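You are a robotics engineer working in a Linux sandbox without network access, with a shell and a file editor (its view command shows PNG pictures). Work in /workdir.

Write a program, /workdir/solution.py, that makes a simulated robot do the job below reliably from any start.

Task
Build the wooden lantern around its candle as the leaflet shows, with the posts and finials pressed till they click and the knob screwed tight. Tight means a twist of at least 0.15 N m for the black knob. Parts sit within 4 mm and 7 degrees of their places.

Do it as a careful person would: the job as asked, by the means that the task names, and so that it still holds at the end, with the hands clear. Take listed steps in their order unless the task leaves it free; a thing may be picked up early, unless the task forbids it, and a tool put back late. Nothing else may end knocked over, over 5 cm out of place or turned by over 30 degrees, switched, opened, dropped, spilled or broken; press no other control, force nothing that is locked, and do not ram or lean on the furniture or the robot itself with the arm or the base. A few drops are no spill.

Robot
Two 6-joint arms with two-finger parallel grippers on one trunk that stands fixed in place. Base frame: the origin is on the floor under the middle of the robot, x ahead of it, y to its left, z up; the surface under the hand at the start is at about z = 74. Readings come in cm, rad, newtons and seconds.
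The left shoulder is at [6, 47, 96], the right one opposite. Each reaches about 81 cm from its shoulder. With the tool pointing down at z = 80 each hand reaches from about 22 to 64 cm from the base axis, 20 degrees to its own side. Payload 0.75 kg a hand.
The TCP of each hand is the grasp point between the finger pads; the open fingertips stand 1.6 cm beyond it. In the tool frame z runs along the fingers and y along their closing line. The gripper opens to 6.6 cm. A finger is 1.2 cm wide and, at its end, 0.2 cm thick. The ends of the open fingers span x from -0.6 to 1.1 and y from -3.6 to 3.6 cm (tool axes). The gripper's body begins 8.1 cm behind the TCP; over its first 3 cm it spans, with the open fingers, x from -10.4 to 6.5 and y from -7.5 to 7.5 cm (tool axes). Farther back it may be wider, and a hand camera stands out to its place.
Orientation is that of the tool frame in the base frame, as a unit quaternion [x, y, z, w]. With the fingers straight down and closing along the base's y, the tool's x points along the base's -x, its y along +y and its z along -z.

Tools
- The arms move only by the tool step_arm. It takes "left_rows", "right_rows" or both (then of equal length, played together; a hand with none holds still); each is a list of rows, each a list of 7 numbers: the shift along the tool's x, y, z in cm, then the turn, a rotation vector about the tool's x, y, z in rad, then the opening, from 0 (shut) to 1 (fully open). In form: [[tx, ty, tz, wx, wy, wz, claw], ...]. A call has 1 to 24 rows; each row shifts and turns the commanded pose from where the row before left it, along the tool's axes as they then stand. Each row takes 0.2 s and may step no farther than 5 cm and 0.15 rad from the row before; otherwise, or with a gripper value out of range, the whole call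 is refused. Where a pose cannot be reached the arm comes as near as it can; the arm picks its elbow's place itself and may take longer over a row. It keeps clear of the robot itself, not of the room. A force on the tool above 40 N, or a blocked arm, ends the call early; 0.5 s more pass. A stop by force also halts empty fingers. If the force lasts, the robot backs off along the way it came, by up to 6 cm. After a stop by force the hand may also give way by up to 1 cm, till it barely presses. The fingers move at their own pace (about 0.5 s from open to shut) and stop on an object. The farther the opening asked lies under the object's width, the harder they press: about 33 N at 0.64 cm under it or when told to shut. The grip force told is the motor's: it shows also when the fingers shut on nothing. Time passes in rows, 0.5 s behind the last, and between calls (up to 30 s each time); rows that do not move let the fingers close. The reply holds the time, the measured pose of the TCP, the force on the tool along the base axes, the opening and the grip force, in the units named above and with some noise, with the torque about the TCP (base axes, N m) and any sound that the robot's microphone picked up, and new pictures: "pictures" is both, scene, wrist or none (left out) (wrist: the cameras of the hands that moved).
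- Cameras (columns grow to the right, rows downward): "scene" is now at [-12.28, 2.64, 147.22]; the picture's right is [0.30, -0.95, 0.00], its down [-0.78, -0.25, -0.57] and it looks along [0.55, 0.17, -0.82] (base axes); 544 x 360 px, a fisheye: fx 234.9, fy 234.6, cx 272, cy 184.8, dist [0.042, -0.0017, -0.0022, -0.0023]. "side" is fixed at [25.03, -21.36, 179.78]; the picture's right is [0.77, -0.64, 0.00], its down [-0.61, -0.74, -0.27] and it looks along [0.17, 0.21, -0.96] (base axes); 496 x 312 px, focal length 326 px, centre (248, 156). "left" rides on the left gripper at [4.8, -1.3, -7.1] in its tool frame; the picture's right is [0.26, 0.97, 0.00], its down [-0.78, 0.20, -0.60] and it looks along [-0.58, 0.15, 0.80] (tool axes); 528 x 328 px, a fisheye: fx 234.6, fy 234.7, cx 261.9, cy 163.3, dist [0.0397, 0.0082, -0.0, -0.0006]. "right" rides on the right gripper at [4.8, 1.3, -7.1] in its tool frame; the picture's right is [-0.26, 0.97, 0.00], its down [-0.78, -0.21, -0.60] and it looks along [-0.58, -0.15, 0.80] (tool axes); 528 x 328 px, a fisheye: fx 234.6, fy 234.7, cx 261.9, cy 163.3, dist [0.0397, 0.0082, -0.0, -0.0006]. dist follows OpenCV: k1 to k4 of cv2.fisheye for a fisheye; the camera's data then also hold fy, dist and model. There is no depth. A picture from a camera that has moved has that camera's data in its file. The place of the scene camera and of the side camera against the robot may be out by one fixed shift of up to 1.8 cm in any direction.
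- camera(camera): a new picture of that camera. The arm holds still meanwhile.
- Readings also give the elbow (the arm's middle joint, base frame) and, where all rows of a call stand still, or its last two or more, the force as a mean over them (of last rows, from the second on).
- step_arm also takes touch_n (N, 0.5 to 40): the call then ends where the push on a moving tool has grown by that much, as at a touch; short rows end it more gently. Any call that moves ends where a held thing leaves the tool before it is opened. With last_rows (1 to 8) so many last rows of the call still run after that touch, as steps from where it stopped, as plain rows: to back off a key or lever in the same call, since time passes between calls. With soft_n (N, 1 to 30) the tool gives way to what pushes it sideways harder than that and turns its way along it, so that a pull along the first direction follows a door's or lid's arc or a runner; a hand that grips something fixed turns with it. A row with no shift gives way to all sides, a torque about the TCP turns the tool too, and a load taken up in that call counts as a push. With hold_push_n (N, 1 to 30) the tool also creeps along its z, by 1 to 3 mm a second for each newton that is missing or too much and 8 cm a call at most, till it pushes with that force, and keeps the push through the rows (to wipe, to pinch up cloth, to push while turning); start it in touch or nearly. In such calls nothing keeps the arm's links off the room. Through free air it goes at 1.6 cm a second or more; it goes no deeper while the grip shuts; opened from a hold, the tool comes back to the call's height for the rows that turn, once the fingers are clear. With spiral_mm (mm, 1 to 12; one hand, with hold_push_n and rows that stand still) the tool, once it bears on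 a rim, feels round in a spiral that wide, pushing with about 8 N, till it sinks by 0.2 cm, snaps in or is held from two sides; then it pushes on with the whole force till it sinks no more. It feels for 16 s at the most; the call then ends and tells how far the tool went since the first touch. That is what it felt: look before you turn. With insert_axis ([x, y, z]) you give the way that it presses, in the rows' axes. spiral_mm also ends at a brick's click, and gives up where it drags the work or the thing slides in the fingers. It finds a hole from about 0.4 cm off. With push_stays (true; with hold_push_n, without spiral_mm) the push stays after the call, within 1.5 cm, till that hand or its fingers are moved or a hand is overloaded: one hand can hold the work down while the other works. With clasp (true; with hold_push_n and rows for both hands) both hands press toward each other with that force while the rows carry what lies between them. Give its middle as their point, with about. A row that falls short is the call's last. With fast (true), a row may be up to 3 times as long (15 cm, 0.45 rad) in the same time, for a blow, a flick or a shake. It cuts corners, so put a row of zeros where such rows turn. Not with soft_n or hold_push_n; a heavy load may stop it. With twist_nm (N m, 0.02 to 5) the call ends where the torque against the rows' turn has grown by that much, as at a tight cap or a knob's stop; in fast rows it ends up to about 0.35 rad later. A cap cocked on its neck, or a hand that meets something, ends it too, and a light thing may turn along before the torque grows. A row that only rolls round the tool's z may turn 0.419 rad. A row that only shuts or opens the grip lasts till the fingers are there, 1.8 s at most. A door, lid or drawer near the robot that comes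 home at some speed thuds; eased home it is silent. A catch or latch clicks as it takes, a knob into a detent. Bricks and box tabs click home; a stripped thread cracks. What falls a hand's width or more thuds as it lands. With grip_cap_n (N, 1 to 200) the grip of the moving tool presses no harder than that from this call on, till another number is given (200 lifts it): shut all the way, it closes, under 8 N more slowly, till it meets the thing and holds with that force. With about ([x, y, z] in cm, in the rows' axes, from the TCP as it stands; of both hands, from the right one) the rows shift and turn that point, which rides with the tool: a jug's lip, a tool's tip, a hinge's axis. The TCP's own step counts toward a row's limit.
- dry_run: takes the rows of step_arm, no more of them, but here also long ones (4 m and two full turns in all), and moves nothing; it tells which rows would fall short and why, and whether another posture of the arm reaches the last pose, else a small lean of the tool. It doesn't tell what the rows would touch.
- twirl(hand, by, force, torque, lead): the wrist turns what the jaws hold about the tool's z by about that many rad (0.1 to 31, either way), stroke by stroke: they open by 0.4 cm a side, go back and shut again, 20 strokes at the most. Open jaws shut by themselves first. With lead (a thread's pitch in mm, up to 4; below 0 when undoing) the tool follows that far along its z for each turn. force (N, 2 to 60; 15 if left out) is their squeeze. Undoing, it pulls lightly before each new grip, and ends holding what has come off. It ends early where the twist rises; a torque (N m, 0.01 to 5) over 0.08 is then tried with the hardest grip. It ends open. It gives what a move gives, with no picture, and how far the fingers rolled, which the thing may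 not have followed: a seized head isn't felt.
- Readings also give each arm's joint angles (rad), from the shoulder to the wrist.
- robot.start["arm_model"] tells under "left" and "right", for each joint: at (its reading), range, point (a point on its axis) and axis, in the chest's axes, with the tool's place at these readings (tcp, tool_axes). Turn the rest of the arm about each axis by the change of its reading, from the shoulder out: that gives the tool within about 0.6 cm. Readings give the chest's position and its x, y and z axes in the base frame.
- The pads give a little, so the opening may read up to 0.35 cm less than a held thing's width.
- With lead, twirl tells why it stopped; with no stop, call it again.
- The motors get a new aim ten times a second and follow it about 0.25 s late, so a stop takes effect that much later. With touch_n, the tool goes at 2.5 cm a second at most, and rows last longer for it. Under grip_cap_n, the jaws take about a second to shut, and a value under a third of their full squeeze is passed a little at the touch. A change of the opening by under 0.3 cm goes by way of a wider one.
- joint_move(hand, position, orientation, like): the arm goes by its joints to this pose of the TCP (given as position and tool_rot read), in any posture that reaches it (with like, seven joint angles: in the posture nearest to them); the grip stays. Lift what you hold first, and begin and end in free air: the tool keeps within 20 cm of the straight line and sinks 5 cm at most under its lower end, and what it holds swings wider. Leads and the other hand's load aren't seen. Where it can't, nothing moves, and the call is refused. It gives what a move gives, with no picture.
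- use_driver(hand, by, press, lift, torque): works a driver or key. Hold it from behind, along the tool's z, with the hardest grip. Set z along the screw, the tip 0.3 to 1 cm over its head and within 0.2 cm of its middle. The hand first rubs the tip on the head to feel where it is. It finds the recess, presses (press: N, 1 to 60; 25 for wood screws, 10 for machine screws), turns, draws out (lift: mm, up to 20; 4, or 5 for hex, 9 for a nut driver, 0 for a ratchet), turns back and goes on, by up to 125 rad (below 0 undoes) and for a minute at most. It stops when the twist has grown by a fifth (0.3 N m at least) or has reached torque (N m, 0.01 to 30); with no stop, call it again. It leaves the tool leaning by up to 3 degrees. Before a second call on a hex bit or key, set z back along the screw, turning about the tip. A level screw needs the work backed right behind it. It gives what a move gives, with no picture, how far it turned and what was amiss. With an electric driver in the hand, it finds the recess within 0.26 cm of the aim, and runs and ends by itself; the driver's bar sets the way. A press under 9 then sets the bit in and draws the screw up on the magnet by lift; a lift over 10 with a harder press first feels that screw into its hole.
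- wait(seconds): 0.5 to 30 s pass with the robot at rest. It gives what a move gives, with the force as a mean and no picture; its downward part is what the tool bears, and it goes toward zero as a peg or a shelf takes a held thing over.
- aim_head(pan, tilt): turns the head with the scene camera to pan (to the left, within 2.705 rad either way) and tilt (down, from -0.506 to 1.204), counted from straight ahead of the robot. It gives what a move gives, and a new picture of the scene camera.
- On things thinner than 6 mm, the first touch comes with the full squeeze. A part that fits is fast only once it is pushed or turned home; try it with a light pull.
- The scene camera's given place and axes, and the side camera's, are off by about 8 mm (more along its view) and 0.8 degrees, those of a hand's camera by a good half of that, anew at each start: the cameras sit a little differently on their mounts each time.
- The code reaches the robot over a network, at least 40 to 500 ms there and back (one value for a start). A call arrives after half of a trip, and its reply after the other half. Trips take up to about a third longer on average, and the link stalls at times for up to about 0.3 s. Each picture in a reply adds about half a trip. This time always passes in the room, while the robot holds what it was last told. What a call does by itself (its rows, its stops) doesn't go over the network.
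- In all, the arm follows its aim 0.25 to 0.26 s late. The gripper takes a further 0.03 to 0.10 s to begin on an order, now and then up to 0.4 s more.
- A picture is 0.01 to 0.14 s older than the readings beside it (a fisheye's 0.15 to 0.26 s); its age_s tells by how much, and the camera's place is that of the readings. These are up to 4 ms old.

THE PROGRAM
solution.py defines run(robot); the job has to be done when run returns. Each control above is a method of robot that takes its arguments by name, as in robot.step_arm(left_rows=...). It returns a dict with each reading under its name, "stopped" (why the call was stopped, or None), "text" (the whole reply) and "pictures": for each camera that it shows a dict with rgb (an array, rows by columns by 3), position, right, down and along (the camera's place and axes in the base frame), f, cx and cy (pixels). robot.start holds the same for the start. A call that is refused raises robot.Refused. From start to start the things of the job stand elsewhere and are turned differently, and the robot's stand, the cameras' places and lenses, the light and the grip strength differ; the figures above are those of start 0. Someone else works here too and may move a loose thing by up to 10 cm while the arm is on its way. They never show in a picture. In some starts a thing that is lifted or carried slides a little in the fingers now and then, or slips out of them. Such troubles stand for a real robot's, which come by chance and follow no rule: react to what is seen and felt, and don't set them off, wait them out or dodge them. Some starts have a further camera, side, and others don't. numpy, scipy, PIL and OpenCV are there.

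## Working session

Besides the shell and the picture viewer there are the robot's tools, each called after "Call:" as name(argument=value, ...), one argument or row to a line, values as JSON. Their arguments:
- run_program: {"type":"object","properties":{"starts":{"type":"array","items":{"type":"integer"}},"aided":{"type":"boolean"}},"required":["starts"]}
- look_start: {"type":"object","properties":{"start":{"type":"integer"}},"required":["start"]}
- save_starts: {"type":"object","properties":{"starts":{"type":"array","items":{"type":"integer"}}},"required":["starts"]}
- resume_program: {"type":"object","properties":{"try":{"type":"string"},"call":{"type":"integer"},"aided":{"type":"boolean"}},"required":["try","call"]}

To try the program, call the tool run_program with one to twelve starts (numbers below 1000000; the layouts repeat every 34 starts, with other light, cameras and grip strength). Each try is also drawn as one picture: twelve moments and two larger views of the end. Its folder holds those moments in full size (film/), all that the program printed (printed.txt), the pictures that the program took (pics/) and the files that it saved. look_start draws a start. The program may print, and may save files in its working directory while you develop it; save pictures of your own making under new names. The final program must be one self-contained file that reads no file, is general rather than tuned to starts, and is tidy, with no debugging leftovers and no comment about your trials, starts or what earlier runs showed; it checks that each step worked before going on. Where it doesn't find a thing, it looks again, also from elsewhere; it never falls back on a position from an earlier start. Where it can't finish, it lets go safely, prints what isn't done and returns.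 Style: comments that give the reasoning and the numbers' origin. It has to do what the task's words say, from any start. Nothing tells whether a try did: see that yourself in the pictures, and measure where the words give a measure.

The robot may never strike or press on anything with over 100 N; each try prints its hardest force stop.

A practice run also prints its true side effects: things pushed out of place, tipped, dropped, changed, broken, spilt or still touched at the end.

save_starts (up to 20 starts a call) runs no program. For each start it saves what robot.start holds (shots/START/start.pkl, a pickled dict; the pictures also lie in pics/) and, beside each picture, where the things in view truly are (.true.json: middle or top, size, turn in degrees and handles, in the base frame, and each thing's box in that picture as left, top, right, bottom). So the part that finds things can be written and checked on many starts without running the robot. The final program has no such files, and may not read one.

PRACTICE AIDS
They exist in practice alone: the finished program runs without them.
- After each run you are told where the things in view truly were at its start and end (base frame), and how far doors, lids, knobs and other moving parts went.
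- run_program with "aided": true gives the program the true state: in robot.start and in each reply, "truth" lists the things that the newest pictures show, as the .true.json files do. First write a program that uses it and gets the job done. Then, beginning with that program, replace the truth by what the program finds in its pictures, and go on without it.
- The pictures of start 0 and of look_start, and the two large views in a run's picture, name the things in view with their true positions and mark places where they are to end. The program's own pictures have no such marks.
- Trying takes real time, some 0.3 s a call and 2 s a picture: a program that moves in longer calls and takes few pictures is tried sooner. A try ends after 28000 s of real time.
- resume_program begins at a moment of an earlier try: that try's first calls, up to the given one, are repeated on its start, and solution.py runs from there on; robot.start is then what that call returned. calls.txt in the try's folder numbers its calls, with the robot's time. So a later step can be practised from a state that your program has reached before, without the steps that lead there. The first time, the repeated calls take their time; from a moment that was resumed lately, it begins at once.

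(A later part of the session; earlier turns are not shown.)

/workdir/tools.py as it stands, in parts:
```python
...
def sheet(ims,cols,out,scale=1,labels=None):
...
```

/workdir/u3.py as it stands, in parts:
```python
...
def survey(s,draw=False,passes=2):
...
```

```bash
cd /workdir; cat src/c_vision.py
```

```text
# ---------------------------------------------------------------- pictures

def ramp(value, low, high):
    return np.clip((value - low) / (high - low), 0, 1)


class Picture:
    """One picture with its lens, its pose T, and how much each pixel has of each of the kit's colours."""

    def __init__(self, data, camera):
        self.camera, self.T = camera, camera.pose()
        self.focus = np.array([data['f'], data.get('fy', data['f'])])
        self.centre = np.array([data['cx'], data['cy']]) - 0.5   # counted from the first pixel's middle
        self.fisheye = np.array(data['dist']) if data.get('model') == 'fisheye' else None
        rgb = cv2.GaussianBlur(data['rgb'].astype(np.float32), (0, 0), 0.6)
        rows, columns = rgb.shape[:2]
        self.inside = np.zeros((rows, columns), np.uint8)
        cv2.circle(self.inside, (columns // 2, rows // 2), round(1.19 * data['f']), 1, -1)   # the lens's circle
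        self.inside[:3] = self.inside[-3:] = self.inside[:, :3] = self.inside[:, -3:] = 0
        self.free = self.inside.copy()
        # Colour steps count half as much again as brightness steps: shadows make none.
        self.tones = cv2.transform(rgb, np.array([[1 / 3, 1 / 3, 1 / 3], [1.5, -1.5, 0], [0, 1.5, -1.5]]))
        self.paint = self._colours(cv2.GaussianBlur(rgb, (0, 0), 0.5))

    def _colours(self, rgb):
        """Colours are judged against the grey table, which takes out exposure and colour cast."""
        grid = np.mgrid[34:76:1.5, -60:60:1.5, TABLE:TABLE + 1].reshape(3, -1).T
        spots = self.pixels(grid)
        seen = self.sample(rgb, spots)[self.has(self.inside, spots)] + 1
        red, yellow = np.log(seen[:, 0] / seen[:, 1]), np.log(seen[:, 1] / seen[:, 2])
        grey = seen[(seen[:, 1] > 85) & (red > -0.045) & (red < 0.08) & (yellow > -0.08) & (yellow < 0.14)]
        if len(grey) > 60 or not self.camera.greys:
            self.camera.greys.append(np.median(grey if len(grey) > 10 else rgb.reshape(-1, 3), 0))
        # The cast belongs to the camera, the brightness also to the view.
        greys = np.array(self.camera.greys)
        table = np.median(greys / greys[:, 1:2], 0) * np.sqrt(greys[-1, 1] * np.median(greys[:, 1]))
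        level = np.log((rgb + 12) / (table + 12).astype(np.float32))
        red, yellow, light = level[..., 0] - level[..., 1], level[..., 1] - level[..., 2], level[..., 1]
        self.light = light
        paint = [None] * 6
        paint[GREEN] = ramp(-red, 0.025, 0.06) * ramp(yellow, 0.03, 0.09)
        paint[BROWN] = ramp(red, 0.07, 0.14)
        paint[CREAM] = ramp(yellow, 0.04, 0.13) * ramp(red, -0.045, -0.015) * ramp(-red, -0.2, -0.12) * ramp(light, -0.7, -0.4)
        plain = ramp(-yellow, -0.1, -0.04) * ramp(-red, -0.1, -0.05)
        paint[GREY] = plain * ramp(light, -1.1, -0.7)
        paint[WHITE] = plain * np.clip(ramp(light, 0.02, 0.2) + ramp(-yellow, 0.02, 0.08), 0, 1) * ramp(light, -0.2, 0)
        paint[BLACK] = ramp(-light, 0.55, 0.95) * ramp(-red, -0.2, -0.1)
        return [np.ascontiguousarray(layer, np.float32) for layer in paint]

    def pixels(self, points):
        seen = (points - self.T[:3, 3]) @ self.T[:3, :3]
        if self.fisheye is None:
            scale = 1 / np.maximum(seen[..., 2], 1e-3)
        else:
            aside = np.hypot(seen[..., 0], seen[..., 1]) + 1e-9
            angle = np.minimum(np.arctan2(aside, seen[..., 2]), 1.6)
            k, square = self.fisheye, angle * angle
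            scale = angle * (1 + square * (k[0] + square * (k[1] + square * (k[2] + square * k[3])))) / aside
        return self.centre + self.focus * seen[..., :2] * scale[..., None]

    @staticmethod
    def sample(image, spots):
        flat = spots.reshape(-1, 2).astype(np.float32)
        padded = np.concatenate([flat, np.zeros((-len(flat) % 256, 2), np.float32)]).reshape(-1, 256, 2)
        values = cv2.remap(image, padded, None, cv2.INTER_LINEAR, borderMode=cv2.BORDER_REPLICATE)
        return values.reshape(-1, *image.shape[2:])[:len(flat)].reshape(*spots.shape[:-1], *image.shape[2:])

    @staticmethod
    def has(mask, spots):
        index = np.clip(spots + 0.5, 0, [mask.shape[1] - 1, mask.shape[0] - 1]).astype(int)
        return mask[index[..., 1], index[..., 0]] > 0

    def blot(self, mask, corners, border=0):
        """Clears from the mask what the convex body with these corners covers."""
        corners = np.asarray(corners)
        share = np.linspace(0, 1, 6)[:, None, None, None]   # a fisheye bends the edges
        spots = self.pixels((corners * share + corners[:, None] * (1 - share)).reshape(-1, 3))
        hull = cv2.convexHull(np.clip(spots, -2000, 2000).round().astype(np.int32))
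        cv2.fillConvexPoly(mask, hull, 0)
        if border:
            cv2.polylines(mask, [hull], True, 0, 2 * border)


class Sight:
    """The edges of one thing in one picture: where they should be, and where they are found."""

    def __init__(self, picture, thing, T, others):
        self.picture, self.thing = picture, thing
        eye = picture.T[:3, 3]
        own_eye = carry(inverse(T), eye)
        edges = thing.shape.outline(own_eye)
        points = carry(T, edges[:, :3])
        keep = picture.has(picture.inside if thing.kind == 'fingers' else picture.free, picture.pixels(points))
        keep &= norm(cross(edges[:, 3:6], unit(own_eye - edges[:, :3]))) > 0.15   # not seen end on
        middle = carry(T, thing.shape.middle) - eye
        for shape, place in [(thing.shape, T)] + others if keep.any() else ():
            way = carry(place, shape.middle) - eye
            span = shape.radius / norm(way) + thing.shape.radius / norm(middle)
            if keep.any() and (span > 0.7 or norm(unit(way) - unit(middle)) < 1.1 * span):
                back = inverse(place)
                keep[keep] = ~shape.hides(carry(back, points[keep]), carry(back, eye))
        self.edges = edges[keep]
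        view = own_eye - self.edges[:, :3]
        self.rim = ((view * self.edges[:, 6:9]).sum(1) > 0) != ((view * self.edges[:, 9:12]).sum(1) > 0)
        self.count, self.reach, self.share = len(self.edges), None, 0.0

    def project(self, T):
        """Works out each point's pixel, and how that moves across the edge as the thing does."""
        points = carry(T, self.edges[:, :3])
        self.spots = self.picture.pixels(points)
        slope = (self.picture.pixels(points[:, None] + 1e-3 * np.eye(3)) - self.spots[:, None]) / 1e-3
        along = np.einsum('ni,nij->nj', self.edges[:, 3:6] @ T[:3, :3].T, slope)
        out = np.einsum('ni,nij->nj', (self.edges[:, 6:9] + self.edges[:, 9:12]) @ T[:3, :3].T, slope)
        across = unit(along[:, ::-1] * [1, -1])
        self.across = across * np.where((across * out).sum(1) < 0, -1, 1)[:, None]
        # Points nearer than 4 px to each other read the same pixels and so count for less.
        self.worth = np.minimum(norm(along) * self.edges[:, 13] / 4, 1)
        push = np.einsum('nij,nj->ni', slope, self.across)
        self.lever = np.c_[push, cross(points - carry(T, self.thing.shape.middle), push)]

    def doubt(self, covariance):
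        """How far, in pixels, the edges may lie from where they are expected."""
        return 2.5 * np.sqrt(np.quantile(((self.lever @ covariance) * self.lever).sum(1), 0.8))

    def search(self, reach):
        """Looks across each edge for the sharpest step that has the thing's colour on its inner side."""
        self.reach = reach
        stride = max(0.5, reach / 16)
        steps = np.arange(-round(reach / stride) - 5, round(reach / stride) + 6) * stride
        line = self.spots[:, None] + steps[:, None] * self.across[:, None]
        aside = 1.3 * self.across[:, None, ::-1] * [1, -1]
        tones = self.picture.sample(self.picture.tones, np.array([line - aside, line, line + aside])).mean(0)
        sharp = norm(tones[:, 3:] - tones[:, :-3]) / np.sqrt(tones[:, 3:, 0] + tones[:, :-3, 0] + 16)
        paint = np.zeros(line.shape[:2])
        for colour in np.unique(self.edges[:, 12]):
            rows = self.edges[:, 12] == colour
            paint[rows] = self.picture.sample(self.picture.paint[int(colour)], line[rows])
        inner, outer = np.maximum(paint[:, :-9], paint[:, 2:-7]), paint[:, 9:]
        before, middle, after = sharp[:, 2:-4], sharp[:, 3:-3], sharp[:, 4:-2]
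        where = (steps[:-9] + steps[9:]) / 2
        contrast = np.maximum(inner - outer, 0)
        if reach > 9:   # from afar only the border of the colour can be told from other edges
            fits = contrast * self.rim[:, None]
        else:
            fits = np.where(self.rim[:, None], (inner + contrast) / 2, np.maximum(inner, outer) / 2)
        peak = (middle >= before) & (middle > after) & (middle > 0.3) & (fits > 0.12)
        score = peak * np.sqrt(middle) * fits * np.exp(-0.5 * (where / (0.6 * reach)) ** 2)
        best = np.arange(self.count), score.argmax(1)
        bend = np.minimum(before[best] - 2 * middle[best] + after[best], -1e-6)
        offset = where[best[1]] + stride * np.clip((before[best] - after[best]) / bend / 2, -1, 1)
        self.found = self.spots + offset[:, None] * self.across
        self.hit = score[best] > 0
        if self.thing.kind != 'fingers':
            self.hit &= self.picture.has(self.picture.free, self.found)

    def evidence(self):
        """The normal equations for the step of the thing against the camera."""
        miss = ((self.found - self.spots) * self.across).sum(1)
        self.share = (self.worth * self.hit * (abs(miss) < 1.1)).sum() / self.worth.sum()
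        noise = max(0.5, self.reach / 5)
        weight = self.worth * self.hit / (1 + (miss / (2 * noise)) ** 2) ** 2 / noise ** 2
        # Blur and glare swell or shrink an outline by about 0.3 px; a seventh unknown takes that up.
        lever = np.c_[self.lever, self.rim]
        H, g = lever.T @ (lever * weight[:, None]), lever.T @ (weight * miss)
        swell = H[:6, 6] / (H[6, 6] + 1 / 0.3 ** 2)
        H, g = H[:6, :6] - np.outer(swell, H[6, :6]), g[:6] - swell * g[6]
        # However many points agree, no picture fixes a thing better than to a third of a pixel.
        distance = norm(self.thing.middle() - self.picture.T[:3, 3])
        limit = max(0.015, 0.6 * noise * distance / self.picture.focus[0])
        damping = np.eye(6) + H * np.repeat([limit, limit / self.thing.shape.radius], 3) ** 2
        return np.linalg.solve(damping, H), np.linalg.solve(damping, g)


# ---------------------------------------------------------------- the estimate of where everything is

class Frame:
    """A pose under a parent frame, with six unknowns in the estimate that nudge it."""

    def __init__(self, world, T, doubt, parent=None):
        self.world, self.unknowns = world, world.allot(6)
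        self.put(T, doubt, parent)

    def put(self, T, doubt, parent=None):
        self.nominal, self.parent = T, parent
        self.world.forget(self.unknowns, doubt)

    def loosen(self, doubt):
        self.world.P[self.unknowns, self.unknowns] += np.diag(np.square(doubt))

    def local(self):
        return nudged(self.nominal, self.world.x[self.unknowns])

    def pose(self):
        return self.local() if self.parent is None else self.parent.pose() @ self.local()

    def lever(self, point):
        """How the unknowns shift and turn a point that rides on this frame."""
        if self.parent is None:
            lever, axes = np.zeros((6, len(self.world.x))), np.eye(3)
        else:
            lever, axes = self.parent.lever(point), self.parent.pose()[:3, :3]
        lever[:3, self.unknowns] = np.hstack([axes, skew(self.pose()[:3, 3] - point) @ axes])
        lever[3:, self.unknowns] = np.hstack([np.zeros((3, 3)), axes])
        return lever

    def under(self, frame):
        return self.parent is not None and (self.parent is frame or self.parent.under(frame))


class Camera(Frame):
    def __init__(self, world, T, doubt, parent=None):
        super().__init__(world, T, doubt, parent)
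        self.greys = []   # the table's colour in each of its pictures


class Thing(Frame):
    def __init__(self, world, kind, T, doubt, parent=None):
        super().__init__(world, T, doubt, parent)
        self.kind, self.shape = kind, SHAPES.get(kind)

    def middle(self):
        return carry(self.pose(), self.shape.middle)


class Wrist:
    """Where a hand truly is, given its motors' readings q.

    The task says that a hand lies some millimetres and up to 6 degrees off its readings. That is
    modelled as a zero error of each joint, a sag of the three loaded joints, a shift and tip of
    the arm's foot, and a small remainder that wanders as the arm moves.
    """
    DOUBT = np.array([0.02, 0.012, 0.012, 0.04, 0.04, 0.04] + [0.012] * 3 + [0.5, 0.5, 0.7, 0.005, 0.005])
    WANDER = np.array([0.07] * 3 + [0.0025] * 3)
    parent = None

    def __init__(self, world, side, q):
        self.world, self.side, self.q = world, side, q
        self.errors, self.rest = world.allot(14), world.allot(6)
        world.forget(self.errors, self.DOUBT)
        world.forget(self.rest, self.WANDER)
        self.known = None, None

    def read(self, q):
        moved = step_to(linkage(self.side, q)[0], linkage(self.side, self.q)[0])
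        kept = 0.9 * np.exp(-norm(moved[:3]) / 15 - norm(moved[3:]))
        self.q = q
        x, P = self.world.x, self.world.P
        x[self.rest] *= kept
        P[self.rest] *= kept
        P[:, self.rest] *= kept
        P[self.rest, self.rest] += (1 - kept ** 2) * np.diag(self.WANDER ** 2)

    def _model(self, q):
        errors = self.world.x[self.errors]
        T, points, axes = linkage(self.side, q)
        # The weight on a joint grows with how far out the arm's mass lies from its axis.
        masses = [0.4 * points[1] + 0.6 * points[2], 0.6 * points[2] + 0.4 * points[3], (points[3] + T[:3, 3]) / 2]
        load = np.zeros((6, 3))
        for k, joint in enumerate((1, 2, 4)):
            load[joint, k] = -cross(axes[joint], sum(mass - points[joint] for mass in masses[k:]))[2] / 60
        T, points, axes = linkage(self.side, q + errors[:6] + load @ errors[6:9])
        foot = pose(SHOULDER[self.side] + errors[9:12], turn([*errors[12:], 0])) @ pose(-SHOULDER[self.side])
        return nudged(foot @ T, self.world.x[self.rest]), points, axes, load

    def _now(self):
        key = self.q.tobytes() + self.world.x[self.errors.start:self.rest.stop].tobytes()
        if key != self.known[0]:
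            self.known = key, self._model(self.q)
        return self.known[1]

    def pose(self, q=None):
        return (self._now() if q is None else self._model(q))[0]

    def lever(self, point):
        T, points, axes, load = self._now()
        joints = np.vstack([cross(axes, point - points).T, axes.T])

        def rigid(origin):
            return np.block([[np.eye(3), skew(origin - point)], [np.zeros((3, 3)), np.eye(3)]])

        lever = np.zeros((6, len(self.world.x)))
        lever[:, self.errors] = np.hstack([joints, joints @ load, rigid(SHOULDER[self.side])[:, :5]])
        lever[:, self.rest] = rigid(T[:3, 3])
        return lever

    def under(self, frame):
        return False


class World:
    """A Kalman filter over the errors of arms and cameras and the poses of all things."""
    # The farthest, in pixels, that a thing's edges are sought: large plain things can be followed
    # from far off, small ones would be mistaken for their neighbours.
    REACH = {'tray': 48, 'base': 40, 'fingers': 40, 'roof': 12, 'post': 7, 'panel': 7, 'rack': 7, 'sticks': 7}

    def __init__(self):
        self.x, self.P, self.things = np.zeros(0), np.zeros((0, 0)), []

    def allot(self, count):
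        self.x, self.P = np.pad(self.x, (0, count)), np.pad(self.P, (0, count))
        return slice(len(self.x) - count, len(self.x))

    def forget(self, unknowns, doubt):
        self.x[unknowns] = self.P[unknowns] = self.P[:, unknowns] = 0
        self.P[unknowns, unknowns] = np.diag(np.square(doubt))

    def add(self, kind, T, doubt, parent=None):
        self.things.append(Thing(self, kind, T, doubt, parent))
        return self.things[-1]

    def of(self, *kinds):
        return [thing for thing in self.things if thing.kind in kinds]

    def sight(self, picture, thing):
        others = [(other.shape, other.pose()) for other in self.things if other is not thing]
        return Sight(picture, thing, thing.pose(), [] if thing.kind == 'fingers' else others)

    def study(self, picture, things):
        """Fits the things' edges in the picture, from far to near; returns each one's Sight."""
        camera, start, P = picture.camera, self.x.copy(), self.P
        picture.T = camera.pose()
        placed = {thing: (thing.shape, thing.pose()) for thing in self.things}
        sights, doubted = {}, set()
        for attempt in range(8):
            used, wide = [], False
            for thing in things:
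                old = sights.get(thing)
                if old is None or (old.reach or 99) > 6:   # what is hidden changes with larger steps
                    others = [entry for other, entry in placed.items() if thing.kind != 'fingers' and other is not thing]
                    sights[thing] = Sight(picture, thing, thing.pose(), others)
                sight = sights[thing]
                if sight.count < 6 or thing in doubted:
                    sight.reach = 2.5
                    continue
                sight.project(thing.pose())
                lever = thing.lever(thing.middle()) - camera.lever(thing.middle())
                reach, limit = sight.doubt(lever @ P @ lever.T), self.REACH.get(thing.kind, 12)
                if reach > 1.5 * limit and attempt < 3:
                    wide = True
                    continue
                last = old.reach if old is not None and old.reach else None
                sight.search(float(np.clip(reach, 2.5, limit) if last is None else max(2.5, np.clip(reach, last / 2.2, last / 1.4))))
                wide |= sight.reach > 2.5
                used.append((sight, lever))
            if not used:
                continue
            levers = np.vstack([lever for _, lever in used])
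            spread_out = levers @ self.P
            for _ in range(3):
                H, g = zip(*(sight.evidence() for sight, _ in used))
                H = block_diag(*H)
                gain = np.linalg.solve((np.eye(len(H)) + H @ spread_out @ levers.T).T, spread_out).T
                self.x = start + gain @ (np.concatenate(g) + H @ levers @ (self.x - start))
                picture.T = camera.pose()
                for sight, _ in used:
                    sight.project(sight.thing.pose())
            P = self.P - gain @ H @ spread_out
            placed = {thing: (thing.shape, thing.pose()) for thing in self.things}
            # A thing whose edges are mostly missing is not where it was thought; it must not pull at the rest.
            missing = {sight.thing for sight, _ in used if sight.reach <= 2.5 and sight.share < 0.3}
            doubted |= missing
            if not wide and not missing:
                break
        if not used:
            self.x, P = start, self.P
            picture.T = camera.pose()
        self.P = (P + P.T) / 2
        return sights
```

```bash
cd /workdir; cat src/d_finding.py; cat u3.py; cat u1.py; cat dev.py; cat build.py
```

```text
# ---------------------------------------------------------------- finding things

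def box_corners(middle, half):
    return middle + half * np.array(list(itertools.product((-1, 1), repeat=3)))


class Finder:
    """Finds things in pictures whose poses are known: by colour in a view from above, then by edges."""
    # For each kind: its colour, the height at which it is widest, that width, and whether it is round.
    LOOKS = {'tray': (GREEN, 1.0, TRAY_SIZE, False), 'base': (BROWN, 1.6, (14.5, 14.5), False),
             'roof': (WHITE, 2.8, (13.2, 13.2), False), 'candle': (CREAM, 6.0, (4.4, 4.4), True),
             'dish': (BROWN, 1.3, (5.8, 5.8), True), 'bead': (WHITE, 1.5, (2.4, 2.4), True),
             'knob': (BLACK, 1.8, (3.0, 3.0), True), 'finial': (BLACK, 1.2, (1.8, 1.8), True),
             **{name: (BROWN, 1.1, (wide, wide), False) for name, wide in BLOCK_WIDTHS.items()}}
    AREA = np.array([[14.0, -78.0], [92.0, 70.0]])   # all of the table that either arm can reach

    def __init__(self, world):
        self.world = world
        self.front = None   # the table's front edge, as x = front[0] + front[1] * y

    def floor_at(self, place):
        """The height of what a thing would stand on here."""
        for tray in self.world.of('tray'):
            if (abs(carry(inverse(tray.pose()), place)[:2]) < np.array(TRAY_SIZE) / 2).all():
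                return TABLE + TRAY_FLOOR
        return TABLE

    def on_table(self, places, margin=0.0):
        return places[..., 0] > self.front[0] + self.front[1] * places[..., 1] + margin

    def from_above(self, pictures, colour, height, cell, known=()):
        """The colour on a level plane and how well each cell was seen, leaving out what known things hide."""
        x, y = (np.arange(low, high, cell) for low, high in self.AREA.T)
        grid = np.stack(np.meshgrid(x, y, [TABLE + height], indexing='ij'), -1)[:, :, 0]
        total, weight = np.zeros(grid.shape[:2], np.float32), np.zeros(grid.shape[:2], np.float32)
        coarse = grid[::4, ::4]   # the projection is smooth, so every fourth cell is enough
        index = np.mgrid[:len(x), :len(y)].astype(np.float32) / 4
        for picture in pictures:
            free = picture.free.copy()
            for thing in known:
                for block in thing.shape.blocks:
                    picture.blot(free, carry(thing.pose(), box_corners(*block)), 1)
            way = picture.T[:3, 3] - coarse
            sharpness = np.maximum(way[..., 2], 0) ** 4 / norm(way) ** 6 * 30 ** 2   # near and steep counts most
            maps = np.dstack([picture.pixels(coarse), sharpness]).astype(np.float32)
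            u, v, sharpness = cv2.split(cv2.remap(maps, index[1], index[0], cv2.INTER_LINEAR, borderMode=cv2.BORDER_REPLICATE))
            seen = sharpness * cv2.remap(free, u, v, cv2.INTER_NEAREST)
            total += seen * cv2.remap(picture.paint[colour], u, v, cv2.INTER_LINEAR)
            weight += seen
        return grid, total / (weight + 1e-6), np.minimum(weight / 0.02, 1)

    def find_front_edge(self, pictures):
        """The table begins where the brown floor and the robot's black stand end."""
        grid, brown, seen = self.from_above(pictures, BROWN, 0, 0.5)
        off = (brown + self.from_above(pictures, BLACK, 0, 0.5)[1] > 0.5) * seen
        on = seen - off
        split = (np.cumsum(off - 1.5 * on, 0)[:70]).argmax(0)
        columns = np.flatnonzero((abs(grid[0, :, 1]) < 45) & (split > 0) & (seen[split + 3, np.arange(len(split))] > 0.9))
        x, y = grid[split[columns], columns, 0] + 0.25, grid[0, columns, 1]
        lines = [(np.median(x - slope * y), slope) for slope in np.arange(-0.3, 0.3, 0.01)]
        self.front = min(lines, key=lambda line: np.minimum(abs(x - line[0] - line[1] * y), 1.5).sum())

    def guesses(self, kind, pictures, count, known):
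        """The poses at which the kind's colour fills its outline and stops there, best first."""
        colour, height, size, is_round = self.LOOKS[kind]
        cell = max(0.25, size[0] / 24)
        grid, paint, seen = self.from_above(pictures, colour, height, cell, known)
        if kind == 'bead':   # hardly lighter than the table; its dark hole gives it away
            grey = self.from_above(pictures, GREY, height + 0.6, cell, known)[1]
            paint = np.clip(paint + 3 * (cv2.GaussianBlur(grey, (0, 0), 4) - cv2.GaussianBlur(grey, (0, 0), 1)) * (paint < 2), 0, 1)
        band = max(0.7, size[0] / 10)
        half = int((norm(size) / 2 + band) / cell) + 1
        cells = np.mgrid[-half:half + 1, -half:half + 1].transpose(1, 2, 0) * cell
        yaws = [0] if is_round else np.arange(0, np.pi / (2 if size[0] == size[1] else 1), np.pi / 18)
        scores = []
        for yaw in yaws:
            beyond = norm(cells) - size[0] / 2 if is_round else (abs(cells @ about_z(yaw)[:2, :2]) - np.array(size) / 2).max(-1)
            means = []
            for kernel, doubt in (((beyond < 0) & (beyond > -2 * band), 0.25), ((beyond > 0) & (beyond < band), 0.05)):
                kernel = (kernel / kernel.sum()).astype(np.float32)
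                means.append(cv2.filter2D(paint * seen, -1, kernel) / (cv2.filter2D(seen, -1, kernel) * (1 - doubt) + doubt))
            scores.append(means[0] - means[1])
        best = np.max(scores, 0)
        if self.front is not None:
            best *= self.on_table(grid)
        found = []
        for _ in range(count):
            i, j = np.unravel_index(best.argmax(), best.shape)
            if best[i, j] < 0.2:
                break
            place = grid[i, j] * [1, 1, 0]
            floor = TABLE if kind in ('tray', 'base') else TABLE + 1.4 if kind == 'roof' else self.floor_at(place)
            found.append((float(best[i, j]), upright(place + floor * UP, yaws[np.argmax([score[i, j] for score in scores])])))
            best[norm(grid[..., :2] - place[:2]) < 0.7 * size[1]] = 0
        return found

    def settle(self, thing, pictures, doubt):
        """Fits one thing to several pictures; returns the share of its edges found, and how many were sought."""
        start, prior = thing.pose(), np.diag(np.asarray(doubt, float) ** -2)
        for reach in (8, 5, 3.5, 2.5):
            sights = [sight for sight in (self.world.sight(picture, thing) for picture in pictures) if sight.count >= 6]
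            if not sights:
                return 0.0, 0.0
            for sight in sights:
                sight.project(thing.pose())
                sight.search(reach)
            for _ in range(2):
                to_middle = np.block([[np.eye(3), skew(thing.pose()[:3, 3] - thing.middle())], [np.zeros((3, 3)), np.eye(3)]])
                H, g = (sum(terms) for terms in zip(*(sight.evidence() for sight in sights)))
                step = np.linalg.solve(to_middle.T @ H @ to_middle + prior, to_middle.T @ g + prior @ step_to(start, thing.pose()))
                thing.put(nudged(thing.pose(), step), doubt)
                for sight in sights:
                    sight.project(thing.pose())
        worth = [sight.worth.sum() for sight in sights]
        return np.average([sight.share for sight in sights], weights=worth), sum(worth)
from u1 import *
NAME={'lantern base':'base','candle dish':'dish','battery candle':'candle','cross panel':'panel','corner post':'post','roof plate':'roof','large roof block':'large block','medium roof block':'medium block','small roof block':'small block','white bead':'bead','black knob':'knob','small finial':'finial'}
def alltruth(L):
    T=[]
    for e in L[1:]:
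        for t in e[2].get('truth',[]):
            if t['name'] in NAME and not any(u[0]==NAME[t['name']] and norm(u[1][:2]-t['centre'][:2])<.5 for u in T): T.append((NAME[t['name']],np.array([*t['centre'][:2],t['foot_top_z'][0]]),np.radians(t['yaw']),t['tilt']))
    return T
def survey(s,draw=False,passes=2):
    L=oldlog(rundir(s)); W=World(); F=Finder(W); r=L[0][2]; wr={};cam={};fin={}
    for h in HANDS:
        wr[h]=Wrist(W,h,qof(r,h)); cam[h]=Camera(W,inverse(tool(r,h))@campose(r['pictures'][h]),[.35,.35,.5]+[.006]*3,wr[h]); fin[h]=Thing(W,'fingers',pose(),[.3]*3+[.002]*3,wr[h])
    d=L[3][2]['pictures']['scene']; head=Camera(W,campose(d),[.8]*3+[.012]*3); pic=Picture(d,head)
    for kind,n in(('tray',2),('base',1)):
        G=F.guesses(kind,[pic],n,[])
        for sc,T in sorted(G,key=lambda g:-g[1][1,3]): W.add(kind,upright(T[:3,3],wrap(yaw_of(T),np.pi)),spread(1.5,.02,.002,.08))
    lt,rt=W.of('tray'); W.add('rack',pose(),spread(.2,.01,.001,.005),lt); W.add('sticks',pose(),spread(.2,.01,.001,.005),rt)
    for x in RACK_PLACES:
        W.add('post',pose((x,POST_ROW,TRAY_FLOOR)),spread(.1,.01,.006,.02),W.of('rack')[0]); W.add('panel',upright((x,PANEL_ROW,TRAY_FLOOR),np.pi/2),spread(.15,.01,.015,.015),W.of('rack')[0])
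    S=W.study(pic,W.of('tray','base')); ims=[overlay(pic,d['rgb'],S)]; shots=[]
    for ps in range(passes):
        if ps:
            W.P[:]=0
            for h in HANDS:
                W.P[wr[h].errors,wr[h].errors]=np.diag(Wrist.DOUBT**2)*.25;W.P[wr[h].rest,wr[h].rest]=np.diag(Wrist.WANDER**2); cam[h].loosen([.2]*3+[.004]*3); fin[h].loosen([.2]*3+[.002]*3)
            for t in W.things: t.loosen(spread(.3,.02,.002,.01) if t.parent is None else spread(.1,.01,.005,.005))
        shots=[]; ims=ims[:1]; sh=[]
        for e in [L[i] for i in (9,7,6,10,5,11,4,8,12,20,18,17,21,16,22,15,19,23)]:
            r=e[2]
            for h in r.get('pictures',{}):
                if r[h+'_finger_gap']<3: continue
                wr[h].read(qof(r,h)); gap=r[h+'_finger_gap']; fin[h].shape=finger_shape(gap); p=Picture(r['pictures'][h],cam[h]); S0=W.study(p,[fin[h]])
                for side in(-1,1):
                    C=[carry(fin[h].pose(),c) for c in finger_corners(gap,side)]
                    for a,b in zip(C,C[1:]): p.blot(p.free,np.vstack([a,b]),3)
                S=W.study(p,W.things); p.q=wr[h].q; p.h=h; p.rgb=r['pictures'][h]['rgb']; shots.append(p)
                sh.append(np.average([x.share for x in S.values()],weights=[x.count+1e-6 for x in S.values()]))
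                if draw: ims.append(overlay(p,p.rgb,{**S,**S0}))
        print(s,np.round(sh,1))
    return L,W,F,wr,cam,fin,shots,ims
def align(W,T):
    A=[];B=[]
    for t in W.of('base','post','panel'):
        m=t.pose()[:3,3]; c=[x[1] for x in T if x[0]==t.kind]
        if c: c=min(c,key=lambda c:norm(c-m)); A.append(m);B.append(c)
    A=np.array(A);B=np.array(B); a=A-A.mean(0);b=B-B.mean(0); y=np.arctan2((a[:,0]*b[:,1]-a[:,1]*b[:,0]).sum(),(a[:,:2]*b[:,:2]).sum()); R=about_z(y)
    G=pose((B.mean(0)-R@A.mean(0))*[1,1,0],R); return G,norm((carry(G,A)-B)[:,:2]).max()
if __name__=='__main__':
    for s in map(int,sys.argv[2:]):
        t=time.time(); L,W,F,wr,cam,fin,shots,ims=survey(s,True,int(sys.argv[1])); T=alltruth(L); G,e=align(W,T)
        print('   max err',e.round(2),'fin',[W.x[fin[h].unknowns][:3] for h in HANDS],'rack',W.of('rack')[0].local()[:2,3],W.of('sticks')[0].local()[:2,3],round(time.time()-t,1))
    sheet([ims[i] for i in(1,4,7,10,11,13)],2,'v/a.png',.9)
# survey calibration with rough truth as the start values
import build; open('lib.py','w').write(build.source())
from lib import *
from dev import *
import sys,time
CAM={'left':(4.81,-1.27,-7.07),'right':(4.81,1.27,-7.07)}
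def campose(p):
    U,_,V=np.linalg.svd(np.array([p['right'],p['down'],p['along']]).T); return pose(p['position'],U@V)
def tool(r,h): return pose(r[h+'_position'],Rotation.from_quat(r[h+'_tool_rot']).as_matrix())
def qof(r,h): return np.array(r[h+'_joint angles'])[READINGS]*SIGNS[h]
def overlay(pic,rgb,sights,sc=2):
    im=cv2.resize(rgb,None,fx=sc,fy=sc,interpolation=cv2.INTER_CUBIC)
    cs,_=cv2.findContours(cv2.resize(pic.free,None,fx=sc,fy=sc,interpolation=0),cv2.RETR_LIST,cv2.CHAIN_APPROX_SIMPLE); cv2.drawContours(im,cs,-1,(90,90,255),1)
    for s in sights.values():
        if s.count==0: continue
        s.project(s.thing.pose()); good=np.zeros(s.count,bool)
        if hasattr(s,'found'): good=s.hit&(abs(((s.found-s.spots)*s.across).sum(1))<1.1)
        for u,g in zip((s.spots+.5)*sc-.5,good): cv2.circle(im,(int(u[0]*16),int(u[1]*16)),16,(0,255,255) if g else (255,0,0),-1,cv2.LINE_AA,4)
    return im
if __name__=='__main__':
    s=int(sys.argv[1]); L=oldlog(rundir(s)); W=World(); h='right'; r=L[0][2]
    wr=Wrist(W,h,qof(r,h)); cam=Camera(W,inverse(tool(r,h))@campose(r['pictures'][h]),[.5]*3+[.008]*3,wr)
    fin=Thing(W,'fingers',pose(),[.1]*3+[.005]*3,wr); ims=[]
    for i in (21,23,24):
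        r=L[i][2]; wr.read(qof(r,h)); gap=r[h+'_finger_gap']; fin.shape=finger_shape(gap); t=time.time(); pic=Picture(r['pictures'][h],cam); print(time.time()-t)
        S=W.study(pic,[fin]); print(time.time()-t,gap,S[fin].share,W.x[cam.unknowns])
        for side in(-1,1):
            C=[carry(fin.pose(),c) for c in finger_corners(gap,side)]
            pic.blot(pic.free,np.vstack(C[:2]),3); pic.blot(pic.free,np.vstack(C[1:]),3)
        ims.append(overlay(pic,r['pictures'][h]['rgb'],S))
    sheet(ims,2,'v/a.png',.9)
import pickle,glob,os,json,numpy as np
from PIL import Image
from tools import sheet,truth
np.set_printoptions(precision=2,suppress=True,linewidth=200)
def rundir(s,n=None):
    return sorted(glob.glob(f'/workdir/runs/{"*" if n is None else "%03d"%n}_start{s}'))[-1]
def attach(d,replies):
    F={c:iter(sorted(glob.glob(f'{d}/pics/*_{c}.png'),key=lambda f:int(os.path.basename(f).split('_')[0]))) for c in('left','right','scene','side')}
    for r in replies:
        for c,p in r.get('pictures',{}).items():
            p['file']=next(F[c]); p['rgb']=np.array(Image.open(p['file']).convert('RGB'))
def oldlog(d):
    L=pickle.load(open(d+'/log.pkl','rb')); attach(d,[e[2] for e in L]); return L
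import glob,sys
def source(upto='z'):
    return ''.join(open(f).read() for f in sorted(glob.glob('/workdir/src/*.py')) if f.split('/')[-1][0]<=upto)
if __name__=='__main__':
    s=source()
    open('/workdir/lib.py','w').write(s)
    for f in sys.argv[1:]: s+='\n\n'+open(f).read()
    open('/workdir/solution.py','w').write(s)
```

View /workdir/start0/pics/000_scene.png

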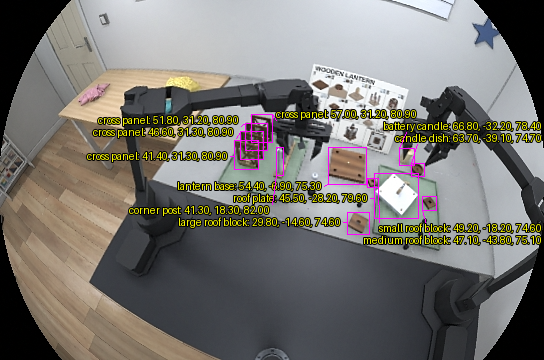

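```bash
cd /workdir; cat exp/base1.py; cat exp/t_survey.py; cat tools.py; cat u5.py; cat dims.py; cat u4.py; ls runs; ls exp
```

```text
import numpy as np
from scipy.spatial.transform import Rotation as Rot
def rv(v): return Rot.from_rotvec(v).as_matrix()
def lg(R): return Rot.from_matrix(R).as_rotvec()
def Rx(a): c,s=np.cos(a),np.sin(a); return np.array([[1,0,0],[0,c,-s],[0,s,c]])
def Ry(a): c,s=np.cos(a),np.sin(a); return np.array([[c,0,s],[0,1,0],[-s,0,c]])
def Rz(a): c,s=np.cos(a),np.sin(a); return np.array([[c,-s,0],[s,c,0],[0,0,1]])
def wrap(a): return (a+np.pi)%(2*np.pi)-np.pi
DOWN=np.diag([-1.,1,-1])
IDX=[0,1,3,4,5,6]
UP=np.array([5.95,0,30.]); L1=np.linalg.norm(UP); A1=np.arctan2(UP[0],UP[2]); L2=30.; L3=19.97
LO=np.array([-3.05,-1.81,.035,-3.05,-1.83,-3.05]); HI=np.array([3.05,1.22,3.10,3.05,2.19,3.05])
SH={'left':np.array([6,47,96.]),'right':np.array([6,-47,96.])}
SG={'left':np.array([-1,1,1,-1,1,-1.]),'right':np.ones(6)}
def fk(h,q,full=False):
    R0=Rz(q[0]);R1=R0@Ry(q[1]);R2=R1@Ry(q[2]);R3=R2@Rz(q[3]);R4=R3@Ry(q[4]);R=R4@Rz(q[5])
    e=SH[h]+R1@UP;w=e+R2[:,2]*L2;p=w+R[:,2]*L3
    if full: return p,R,np.array([SH[h],SH[h],e,w,w,w]),np.array([[0,0,1],R0[:,1],R0[:,1],R2[:,2],R3[:,1],R[:,2]])
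    return p,R
def jac(h,q):
    p,R,P,A=fk(h,q,True); return np.r_[np.cross(A,p-P).T,A.T]
def ik(h,p,R,near=None):
    w=p-R[:,2]*L3-SH[h]; d=np.linalg.norm(w); c=(d*d-L1*L1-L2*L2)/(2*L1*L2)
    if abs(c)>1: return None
    b=np.arccos(c); q0=np.arctan2(w[1],w[0]); q1=np.arctan2(np.hypot(w[0],w[1]),w[2])-np.arctan2(L2*np.sin(b),L1+L2*c)-A1; q2=b+A1
    M=(Rz(q0)@Ry(q1+q2)).T@R
    q4=np.arccos(np.clip(M[2,2],-1,1)); q3=np.arctan2(M[1,2],M[0,2]); q5=np.arctan2(M[2,1],-M[2,0])
    S=[np.array([q0,q1,q2,q3,q4,q5]),np.array([q0,q1,q2,wrap(q3+np.pi),-q4,wrap(q5+np.pi)])]
    if near is None: near=np.array([0,0,0,0,1,0])
    S.sort(key=lambda q:np.abs(q-near)[3:].sum())
    for q in S:
        if (q>=LO).all() and (q<=HI).all(): return q
    return None
def pose(r,h): return np.array(r[h+'_position']),Rot.from_quat(r[h+'_tool_rot']).as_matrix()
def joints(r,h): return np.array(r[h+'_joint angles'])[IDX]*SG[h]
def aim(az,tilt,roll=0.): return Rz(az)@Ry(-tilt)@DOWN@Rz(roll)
import pickle,time,os
np.set_printoptions(precision=3,suppress=True,linewidth=200)
LOG=[]
class Bot:
    def __init__(s,robot):
        s.r=robot; s.last=robot.start; LOG.append(('start',{},robot.start,None))
        s.cmd={h:pose(s.last,h) for h in SH}; s.grip={'left':1.,'right':1.}
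        s.qc={h:ik(h,*s.cmd[h],joints(s.last,h)) for h in SH}
    def q(s,h): return ik(h,*pose(s.last,h),joints(s.last,h))
    def call(s,name,tag=None,**k):
        r=getattr(s.r,name)(**k)
        if 'left_position' in r: s.last=r
        LOG.append((name,k,r,dict(tag=tag,qc=dict(s.qc))))
        ex=[l for l in r['text'].split('\n') if not l.startswith(('time','left_','right_','chest','head pan')) and 'joints allow' not in l]
        if ex or r.get('stopped'): print(f'[{len(LOG)-1}] {name} {tag} stopped={r.get("stopped")}',ex)
        return r
    def play(s,h,Q,pictures='none',tag=None,**k):
        rows=[];p0,R0=s.cmd[h]
        for q in Q:
            p,R=fk(h,q); rows.append([float(x) for x in [*(R0.T@(p-p0)),*lg(R0.T@R),s.grip[h]]]); p0,R0=p,R
        s.cmd[h]=(p0,R0); s.qc[h]=np.array(Q[-1])
        while rows:
            r=s.call('step_arm',tag=tag,**{h+'_rows':rows[:24]},pictures=pictures if len(rows)<=24 else 'none',**k); rows=rows[24:]
        return r
    def move(s,h,p,R=None,grip=None,step=3.5,astep=.14,hold=0,joint=False,**k):
        p0,R0=s.cmd[h]; R=R0 if R is None else R; p=np.array(p,float)
        if grip is not None: s.grip[h]=grip
        q0=s.qc[h]; q1=ik(h,p,R,None if joint else q0)
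        if q1 is None: print('UNREACHABLE',h,p); return
        if joint:
            P=[fk(h,q0+(q1-q0)*t) for t in np.linspace(0,1,41)]
            n=int(np.ceil(max(max(np.linalg.norm(a[0]-b[0])/step,np.linalg.norm(lg(a[1].T@b[1]))/astep) for a,b in zip(P,P[1:]))*40+1e-6))
            Q=[q0+(q1-q0)*(i+1)/n for i in range(n)]
        else:
            w=lg(R0.T@R); n=int(max(1,np.ceil(np.linalg.norm(p-p0)/step),np.ceil(np.linalg.norm(w)/astep))); Q=[]
            for i in range(n):
                q0=ik(h,p0+(p-p0)*(i+1)/n,R0@rv(w*(i+1)/n),q0)
                if q0 is None: print('PATH FAIL'); return s.move(h,p,R,step=step,hold=hold,joint=True,**k)
                Q.append(q0)
        return s.play(h,Q+[Q[-1]]*hold,**k)
    def settle(s,h,p,R,n=2,**k):
        s.move(h,p,R); qt=ik(h,np.array(p,float),R,s.qc[h])
        for i in range(n): r=s.play(h,[s.qc[h]+qt-s.q(h)]*2,**(k if i==n-1 else {}))
        return r
    def view(s,h,target,az,tilt,d,roll=0,**k):
        R=aim(az,tilt,roll); return s.move(h,np.array(target)-R@[-1.5,0,d],R,hold=2,pictures='wrist',**k)
def save(): pickle.dump(LOG,open('log.pkl','wb'))
VIEWS=[(32,-46,100,-.2,0),(34,-26,98,0,.9),(38,-10,98,.2,-.7),(46,-24,98,.15,-1.7),(38,-10,102,.5,-2.9),(52,-16,101,.6,-2.9),(60,-40,101,.6,-2.9),(44,-52,101,.5,-2.9)]
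def run(robot):
    b=Bot(robot)
    try:
        for h in SH:
            p,R=b.cmd[h]; m=1 if h=='right' else -1
            b.move(h,[30,-50*m,108],aim(-.12*m,0),joint=True)
        b.call('aim_head',pan=0,tilt=.9)
        for h in SH:
            m=1 if h=='right' else -1
            for x,y,z,t,ro in VIEWS:
                p=np.array([x,y*m,z]); az=np.arctan2(*(p-SH[h])[1::-1])
                b.move(h,p,aim(az,t,ro*m),joint=True,hold=2,pictures='wrist',tag='survey')
            for g in (.5,.15):
                b.move(h,p,grip=g,hold=4,pictures='wrist',tag='finger')
            b.move(h,[30,-50*m,108],aim(-.12*m,0),joint=True,grip=1.)
    finally:
        for e in LOG:
            for p in e[2].get('pictures',{}).values(): p.pop('rgb',None)
        save()
import json,pickle,glob,numpy as np
from PIL import Image, ImageDraw
def truth(s):
    T=[]
    for f in sorted(glob.glob(f'shots/{s}/pics/*.true.json')):
        for t in json.load(open(f))['things']:
            if not any(u['name']==t['name'] and u['centre']==t['centre'] for u in T): T.append(t)
    return T
def start(s): return pickle.load(open(f'shots/{s}/start.pkl','rb'))
def sheet(ims,cols,out,scale=1,labels=None):
    ims=[Image.fromarray(i) if isinstance(i,np.ndarray) else i for i in ims]
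    ims=[i.resize((int(i.width*scale),int(i.height*scale)),Image.LANCZOS) for i in ims]
    w=max(i.width for i in ims);h=max(i.height for i in ims)
    S=Image.new('RGB',(w*cols,h*((len(ims)+cols-1)//cols)))
    d=ImageDraw.Draw(S)
    for k,i in enumerate(ims):
        S.paste(i,(k%cols*w,k//cols*h))
        if labels: d.text((k%cols*w+3,k//cols*h+3),str(labels[k]),fill=(255,0,0))
    S.save(out)
import cv2
def cam_R(p): return np.array([p['right'],p['down'],p['along']],float).T
def ray(p,uv):
    uv=np.atleast_2d(np.array(uv,float))
    x=(uv[:,0]-p['cx'])/p['f']; y=(uv[:,1]-p['cy'])/p.get('fy',p['f'])
    if p.get('model')=='fisheye':
        td=np.hypot(x,y)+1e-12; k=p['dist']; t=td.copy()
        for _ in range(8):
            t2=t*t; t-= (t*(1+t2*(k[0]+t2*(k[1]+t2*(k[2]+t2*k[3]))))-td)/(1+t2*(3*k[0]+t2*(5*k[1]+t2*(7*k[2]+t2*9*k[3]))))
        d=np.c_[x/td*np.sin(t),y/td*np.sin(t),np.cos(t)]
    else:
        d=np.c_[x,y,np.ones_like(x)]; d/=np.linalg.norm(d,axis=1)[:,None]
    return d@cam_R(p).T
def proj(p,X):
    X=np.atleast_2d(X); c=(X-np.array(p['position']))@cam_R(p)
    if p.get('model')=='fisheye':
        r=np.hypot(c[:,0],c[:,1])+1e-12; t=np.arctan2(r,c[:,2]); k=p['dist']; t2=t*t
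        s=t*(1+t2*(k[0]+t2*(k[1]+t2*(k[2]+t2*k[3]))))/r
    else: s=1/c[:,2]
    return np.c_[p['cx']+p['f']*c[:,0]*s,p['cy']+p.get('fy',p['f'])*c[:,1]*s]
def tri(obs):
    A=np.zeros((3,3));b=np.zeros(3)
    for p,uv in obs:
        d=ray(p,uv)[0]; M=np.eye(3)-np.outer(d,d); A+=M; b+=M@np.array(p['position'])
    return np.linalg.solve(A,b)
def onplane(p,uv,z):
    d=ray(p,uv); o=np.array(p['position']); return o+d*((z-o[2])/d[:,2])[:,None]
from u3 import *
def mosaic(shots,T,z,half=(17,15),cell=.06):
    g=np.mgrid[half[0]:-half[0]:-cell,half[1]:-half[1]:-cell,z:z+1][...,0].transpose(1,2,0); X=carry(T,g); acc=0;ws=0
    for p in shots:
        uv=p.pixels(X); way=p.T[:3,3]-X; w=(way[...,2]/norm(way))**40*p.has(p.free,uv); acc=acc+p.sample(p.rgb.astype(np.float32),uv)*w[...,None]; ws=ws+w
    im=(acc/(ws[...,None]+1e-30)).astype(np.uint8)
    for k in range(-15,16,5):
        im[::4,int((half[1]-k)/cell)%im.shape[1]]=(255,0,0); im[int((half[0]-k)/cell),::4]=(255,0,0)
    return im
if __name__=='__main__':
  ims=[]
  for s in (43,45,42,37):
    L,W,F,wr,cam,fin,shots,_=survey(s,False,1); T=alltruth(L)
    for t in W.of('tray'): ims.append(mosaic(shots,t.pose(),1.7))
  sheet([ims[i] for i in(0,2,1,3,5,7)],3,'v/a.png',1)
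from u1 import *
import lib
def dimfit(sets,makers,D,sig=.3,reach=3.,iters=5,fixed=(),camsig=(.1,.003),quiet=False):
    """sets: list of (World, pictures). makers: kind -> f(D). Adjusts D, pictures' T and things' poses."""
    keys=[k for k in D if k not in fixed]; n=len(keys); D0=dict(D)
    for W,pics in sets:
        for p in pics: p.T0=getattr(p,'T0',p.T.copy())
    for it in range(iters):
        for kind,f in makers.items(): SHAPES[kind]=f(D).done()
        pert={kind:[f({**D,k:D[k]+1e-4}).done() for k in keys] for kind,f in makers.items()}
        H0=np.eye(n)/sig**2; g0=H0@np.array([D0[k]-D[k] for k in keys]); back=[]; RR={}
        for W,pics in sets:
            for t in W.things: t.shape=SHAPES[t.kind]
            N=n+6*len(pics)+6*len(W.things); H=np.zeros((N,N)); g=np.zeros(N)
            for i,p in enumerate(pics):
                a=slice(n+6*i,n+6*i+6); w=np.repeat(camsig,3)**-2.; H[a,a]+=np.diag(w); g[a]+=w*step_to(p.T0,p.T)
                for j,t in enumerate(W.things):
                    if not getattr(p,'sees',lambda t:True)(t): continue
                    s=W.sight(p,t)
                    if s.count<6: continue
                    T=t.pose(); s.project(T); s.search(reach); miss=((s.found-s.spots)*s.across).sum(1)
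                    if (s.hit&(abs(miss)<1.5)).mean()<.3: continue
                    G=s.lever[:,:3]; X=carry(T,s.edges[:,:3]); J=np.zeros((s.count,N))
                    J[:,a]=-np.c_[G,cross(X-p.T[:3,3],G)]; b=n+6*len(pics)+6*j; J[:,b:b+6]=np.c_[G,cross(X-T[:3,3],G)]
                    if t.kind in makers:
                        eye=carry(inverse(T),p.T[:3,3]); E0=t.shape.outline(eye); idx=norm(s.edges[:,None,:6]-E0[None,:,:6]).argmin(1)
                        for k,sh in enumerate(pert[t.kind]):
                            E=sh.outline(eye)
                            if len(E)==len(E0): J[:,k]=(((E[idx,:3]-E0[idx,:3])/1e-4@T[:3,:3].T)*G).sum(1)
                    w=s.worth*s.hit/(1+(miss/1.)**2)**2/.7**2; H+=J.T@(J*w[:,None]); g+=J.T@(w*miss); RR.setdefault(t.kind,[]).append(np.where(s.hit,miss,9))
            for j,t in enumerate(W.things):
                b=n+6*len(pics)+6*j; T=t.pose(); z=getattr(t,'z',None); w=spread(2,.005 if z else .3,.0005 if z else .1,.1)**-2; H[b:b+6,b:b+6]+=np.diag(w)
                if z: g[b:b+6]+=w*step_to(upright([*T[:2,3],z],yaw_of(T)),T)
            K=np.linalg.solve(H[n:,n:],np.c_[H[n:,:n],g[n:]]); H0+=H[:n,:n]-H[:n,n:]@K[:,:n]; g0+=g[:n]-H[:n,n:]@K[:,n]; back.append(K)
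        d=np.linalg.solve(H0,g0)
        for k,x in zip(keys,d): D[k]+=x
        for (W,pics),K in zip(sets,back):
            e=(K[:,n]-K[:,:n]@d).reshape(-1,6)
            for p,x in zip(pics,e): p.T=nudged(p.T,x)
            for t,x in zip(W.things,e[len(pics):]): t.put(nudged(t.pose(),x),np.zeros(6))
    sd=np.sqrt(np.diag(np.linalg.inv(H0)))
    print(' '.join(f'{k}={D[k]:.2f}({s:.2f})' for k,s in zip(keys,sd))); print({k:(round(float(np.median(abs(np.concatenate(v)))),2),round(float(np.mean(abs(np.concatenate(v))<1.1)),2)) for k,v in RR.items()})
    return D
from u3 import *
from dims import dimfit
sets=[]
for s in (34,35,36,41,42,43,45):
    L,W,F,wr,cam,fin,shots,ims=survey(s,False,2)
    for t in W.things: t.z=74
    sets.append((W,shots))
def tray(D):
    t=Shape(GREEN,1.).rectangle(0,0,D['z0'],D['L0'],D['W0'],-1).rectangle(0,0,D['z1'],D['L1'],D['W1'],1).solid(0,0,0,.5,31,27)
    for sign in (-1, 1):
        t.solid(sign * (15.5 - 0.3), 0, 0, 1.5, 0.6, 27).solid(0, sign * (13.5 - 0.3), 0, 1.5, 31, 0.6)
    return t
def base(D):
    b=Shape(BROWN,.5).box(0,0,0,D['bh'],14.5,14.5).cylinder(0,0,D['bh'],D['bh']+D['peg'],D['pr'],(1,),CREAM)
    for x,y in CORNERS: b.rectangle(x*D['pitch']/10,y*D['pitch']/10,D['bh'],D['hole'],D['hole'],1,inward=True)
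    return b
D=dict(z0=0,L0=32,W0=28,z1=1.7,L1=32,W1=28,bh=2.,peg=.7,pr=.33,pitch=10.,hole=1.2)
dimfit(sets,dict(tray=tray,base=base),D,reach=5.,camsig=(.3,.01)); dimfit(sets,dict(tray=tray,base=base),D,reach=3.,camsig=(.3,.01))
W,shots=sets[1]; ims=[]
for p in (shots[1],shots[6],shots[12],shots[15]):
    S={t:W.sight(p,t) for t in W.things}
    for t,x in S.items():
        if x.count: x.project(t.pose()); x.search(2.5)
    ims.append(overlay(p,p.rgb,S))
sheet(ims,2,'v/a.png',.9)
003_start0
004_start0
004_start2
004_start5
005_start0
005_start21
005_start32
006_start13
007_start20
008_start27
009_start34
009_start35
009_start36
009_start37
009_start38
009_start39
009_start40
009_start41
009_start42
009_start43
009_start44
009_start45
base0.py
base1.py
t_drag.py
t_survey.py
```

```bash
cd /workdir; export OMP_NUM_THREADS=1 OPENBLAS_NUM_THREADS=1; cat > u6.py <<'E'
from u3 import *
ims=[]
for s in map(int,sys.argv[1:]):
    L,W,F,wr,cam,fin,shots,im=survey(s,True,1)
    ims+=[im[0],im[1],im[2]]
sheet(ims,3,'v/a.png',.6)
E
python u6.py 39 44 38
```

```text
39 [0.5 0.4 0.7 0.2 0.3 0.1 0.2 0.6 0.2 0.4 0.3 0.2 0.6 0.7 0.5 1.  0.4 0.5]
44 [0.8 0.4 0.3 0.8 0.3 0.7 0.6 0.8 0.7 0.8 0.9 0.8 0.7 0.8 0.7 1.  0.8 0.7]
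38 [0.7 0.8 0.8 0.7 0.7 0.7 0.9 0.8 0.7 0.8 0.9 0.8 0.7 0.6 0.6 0.2 0.9 0.7]
```

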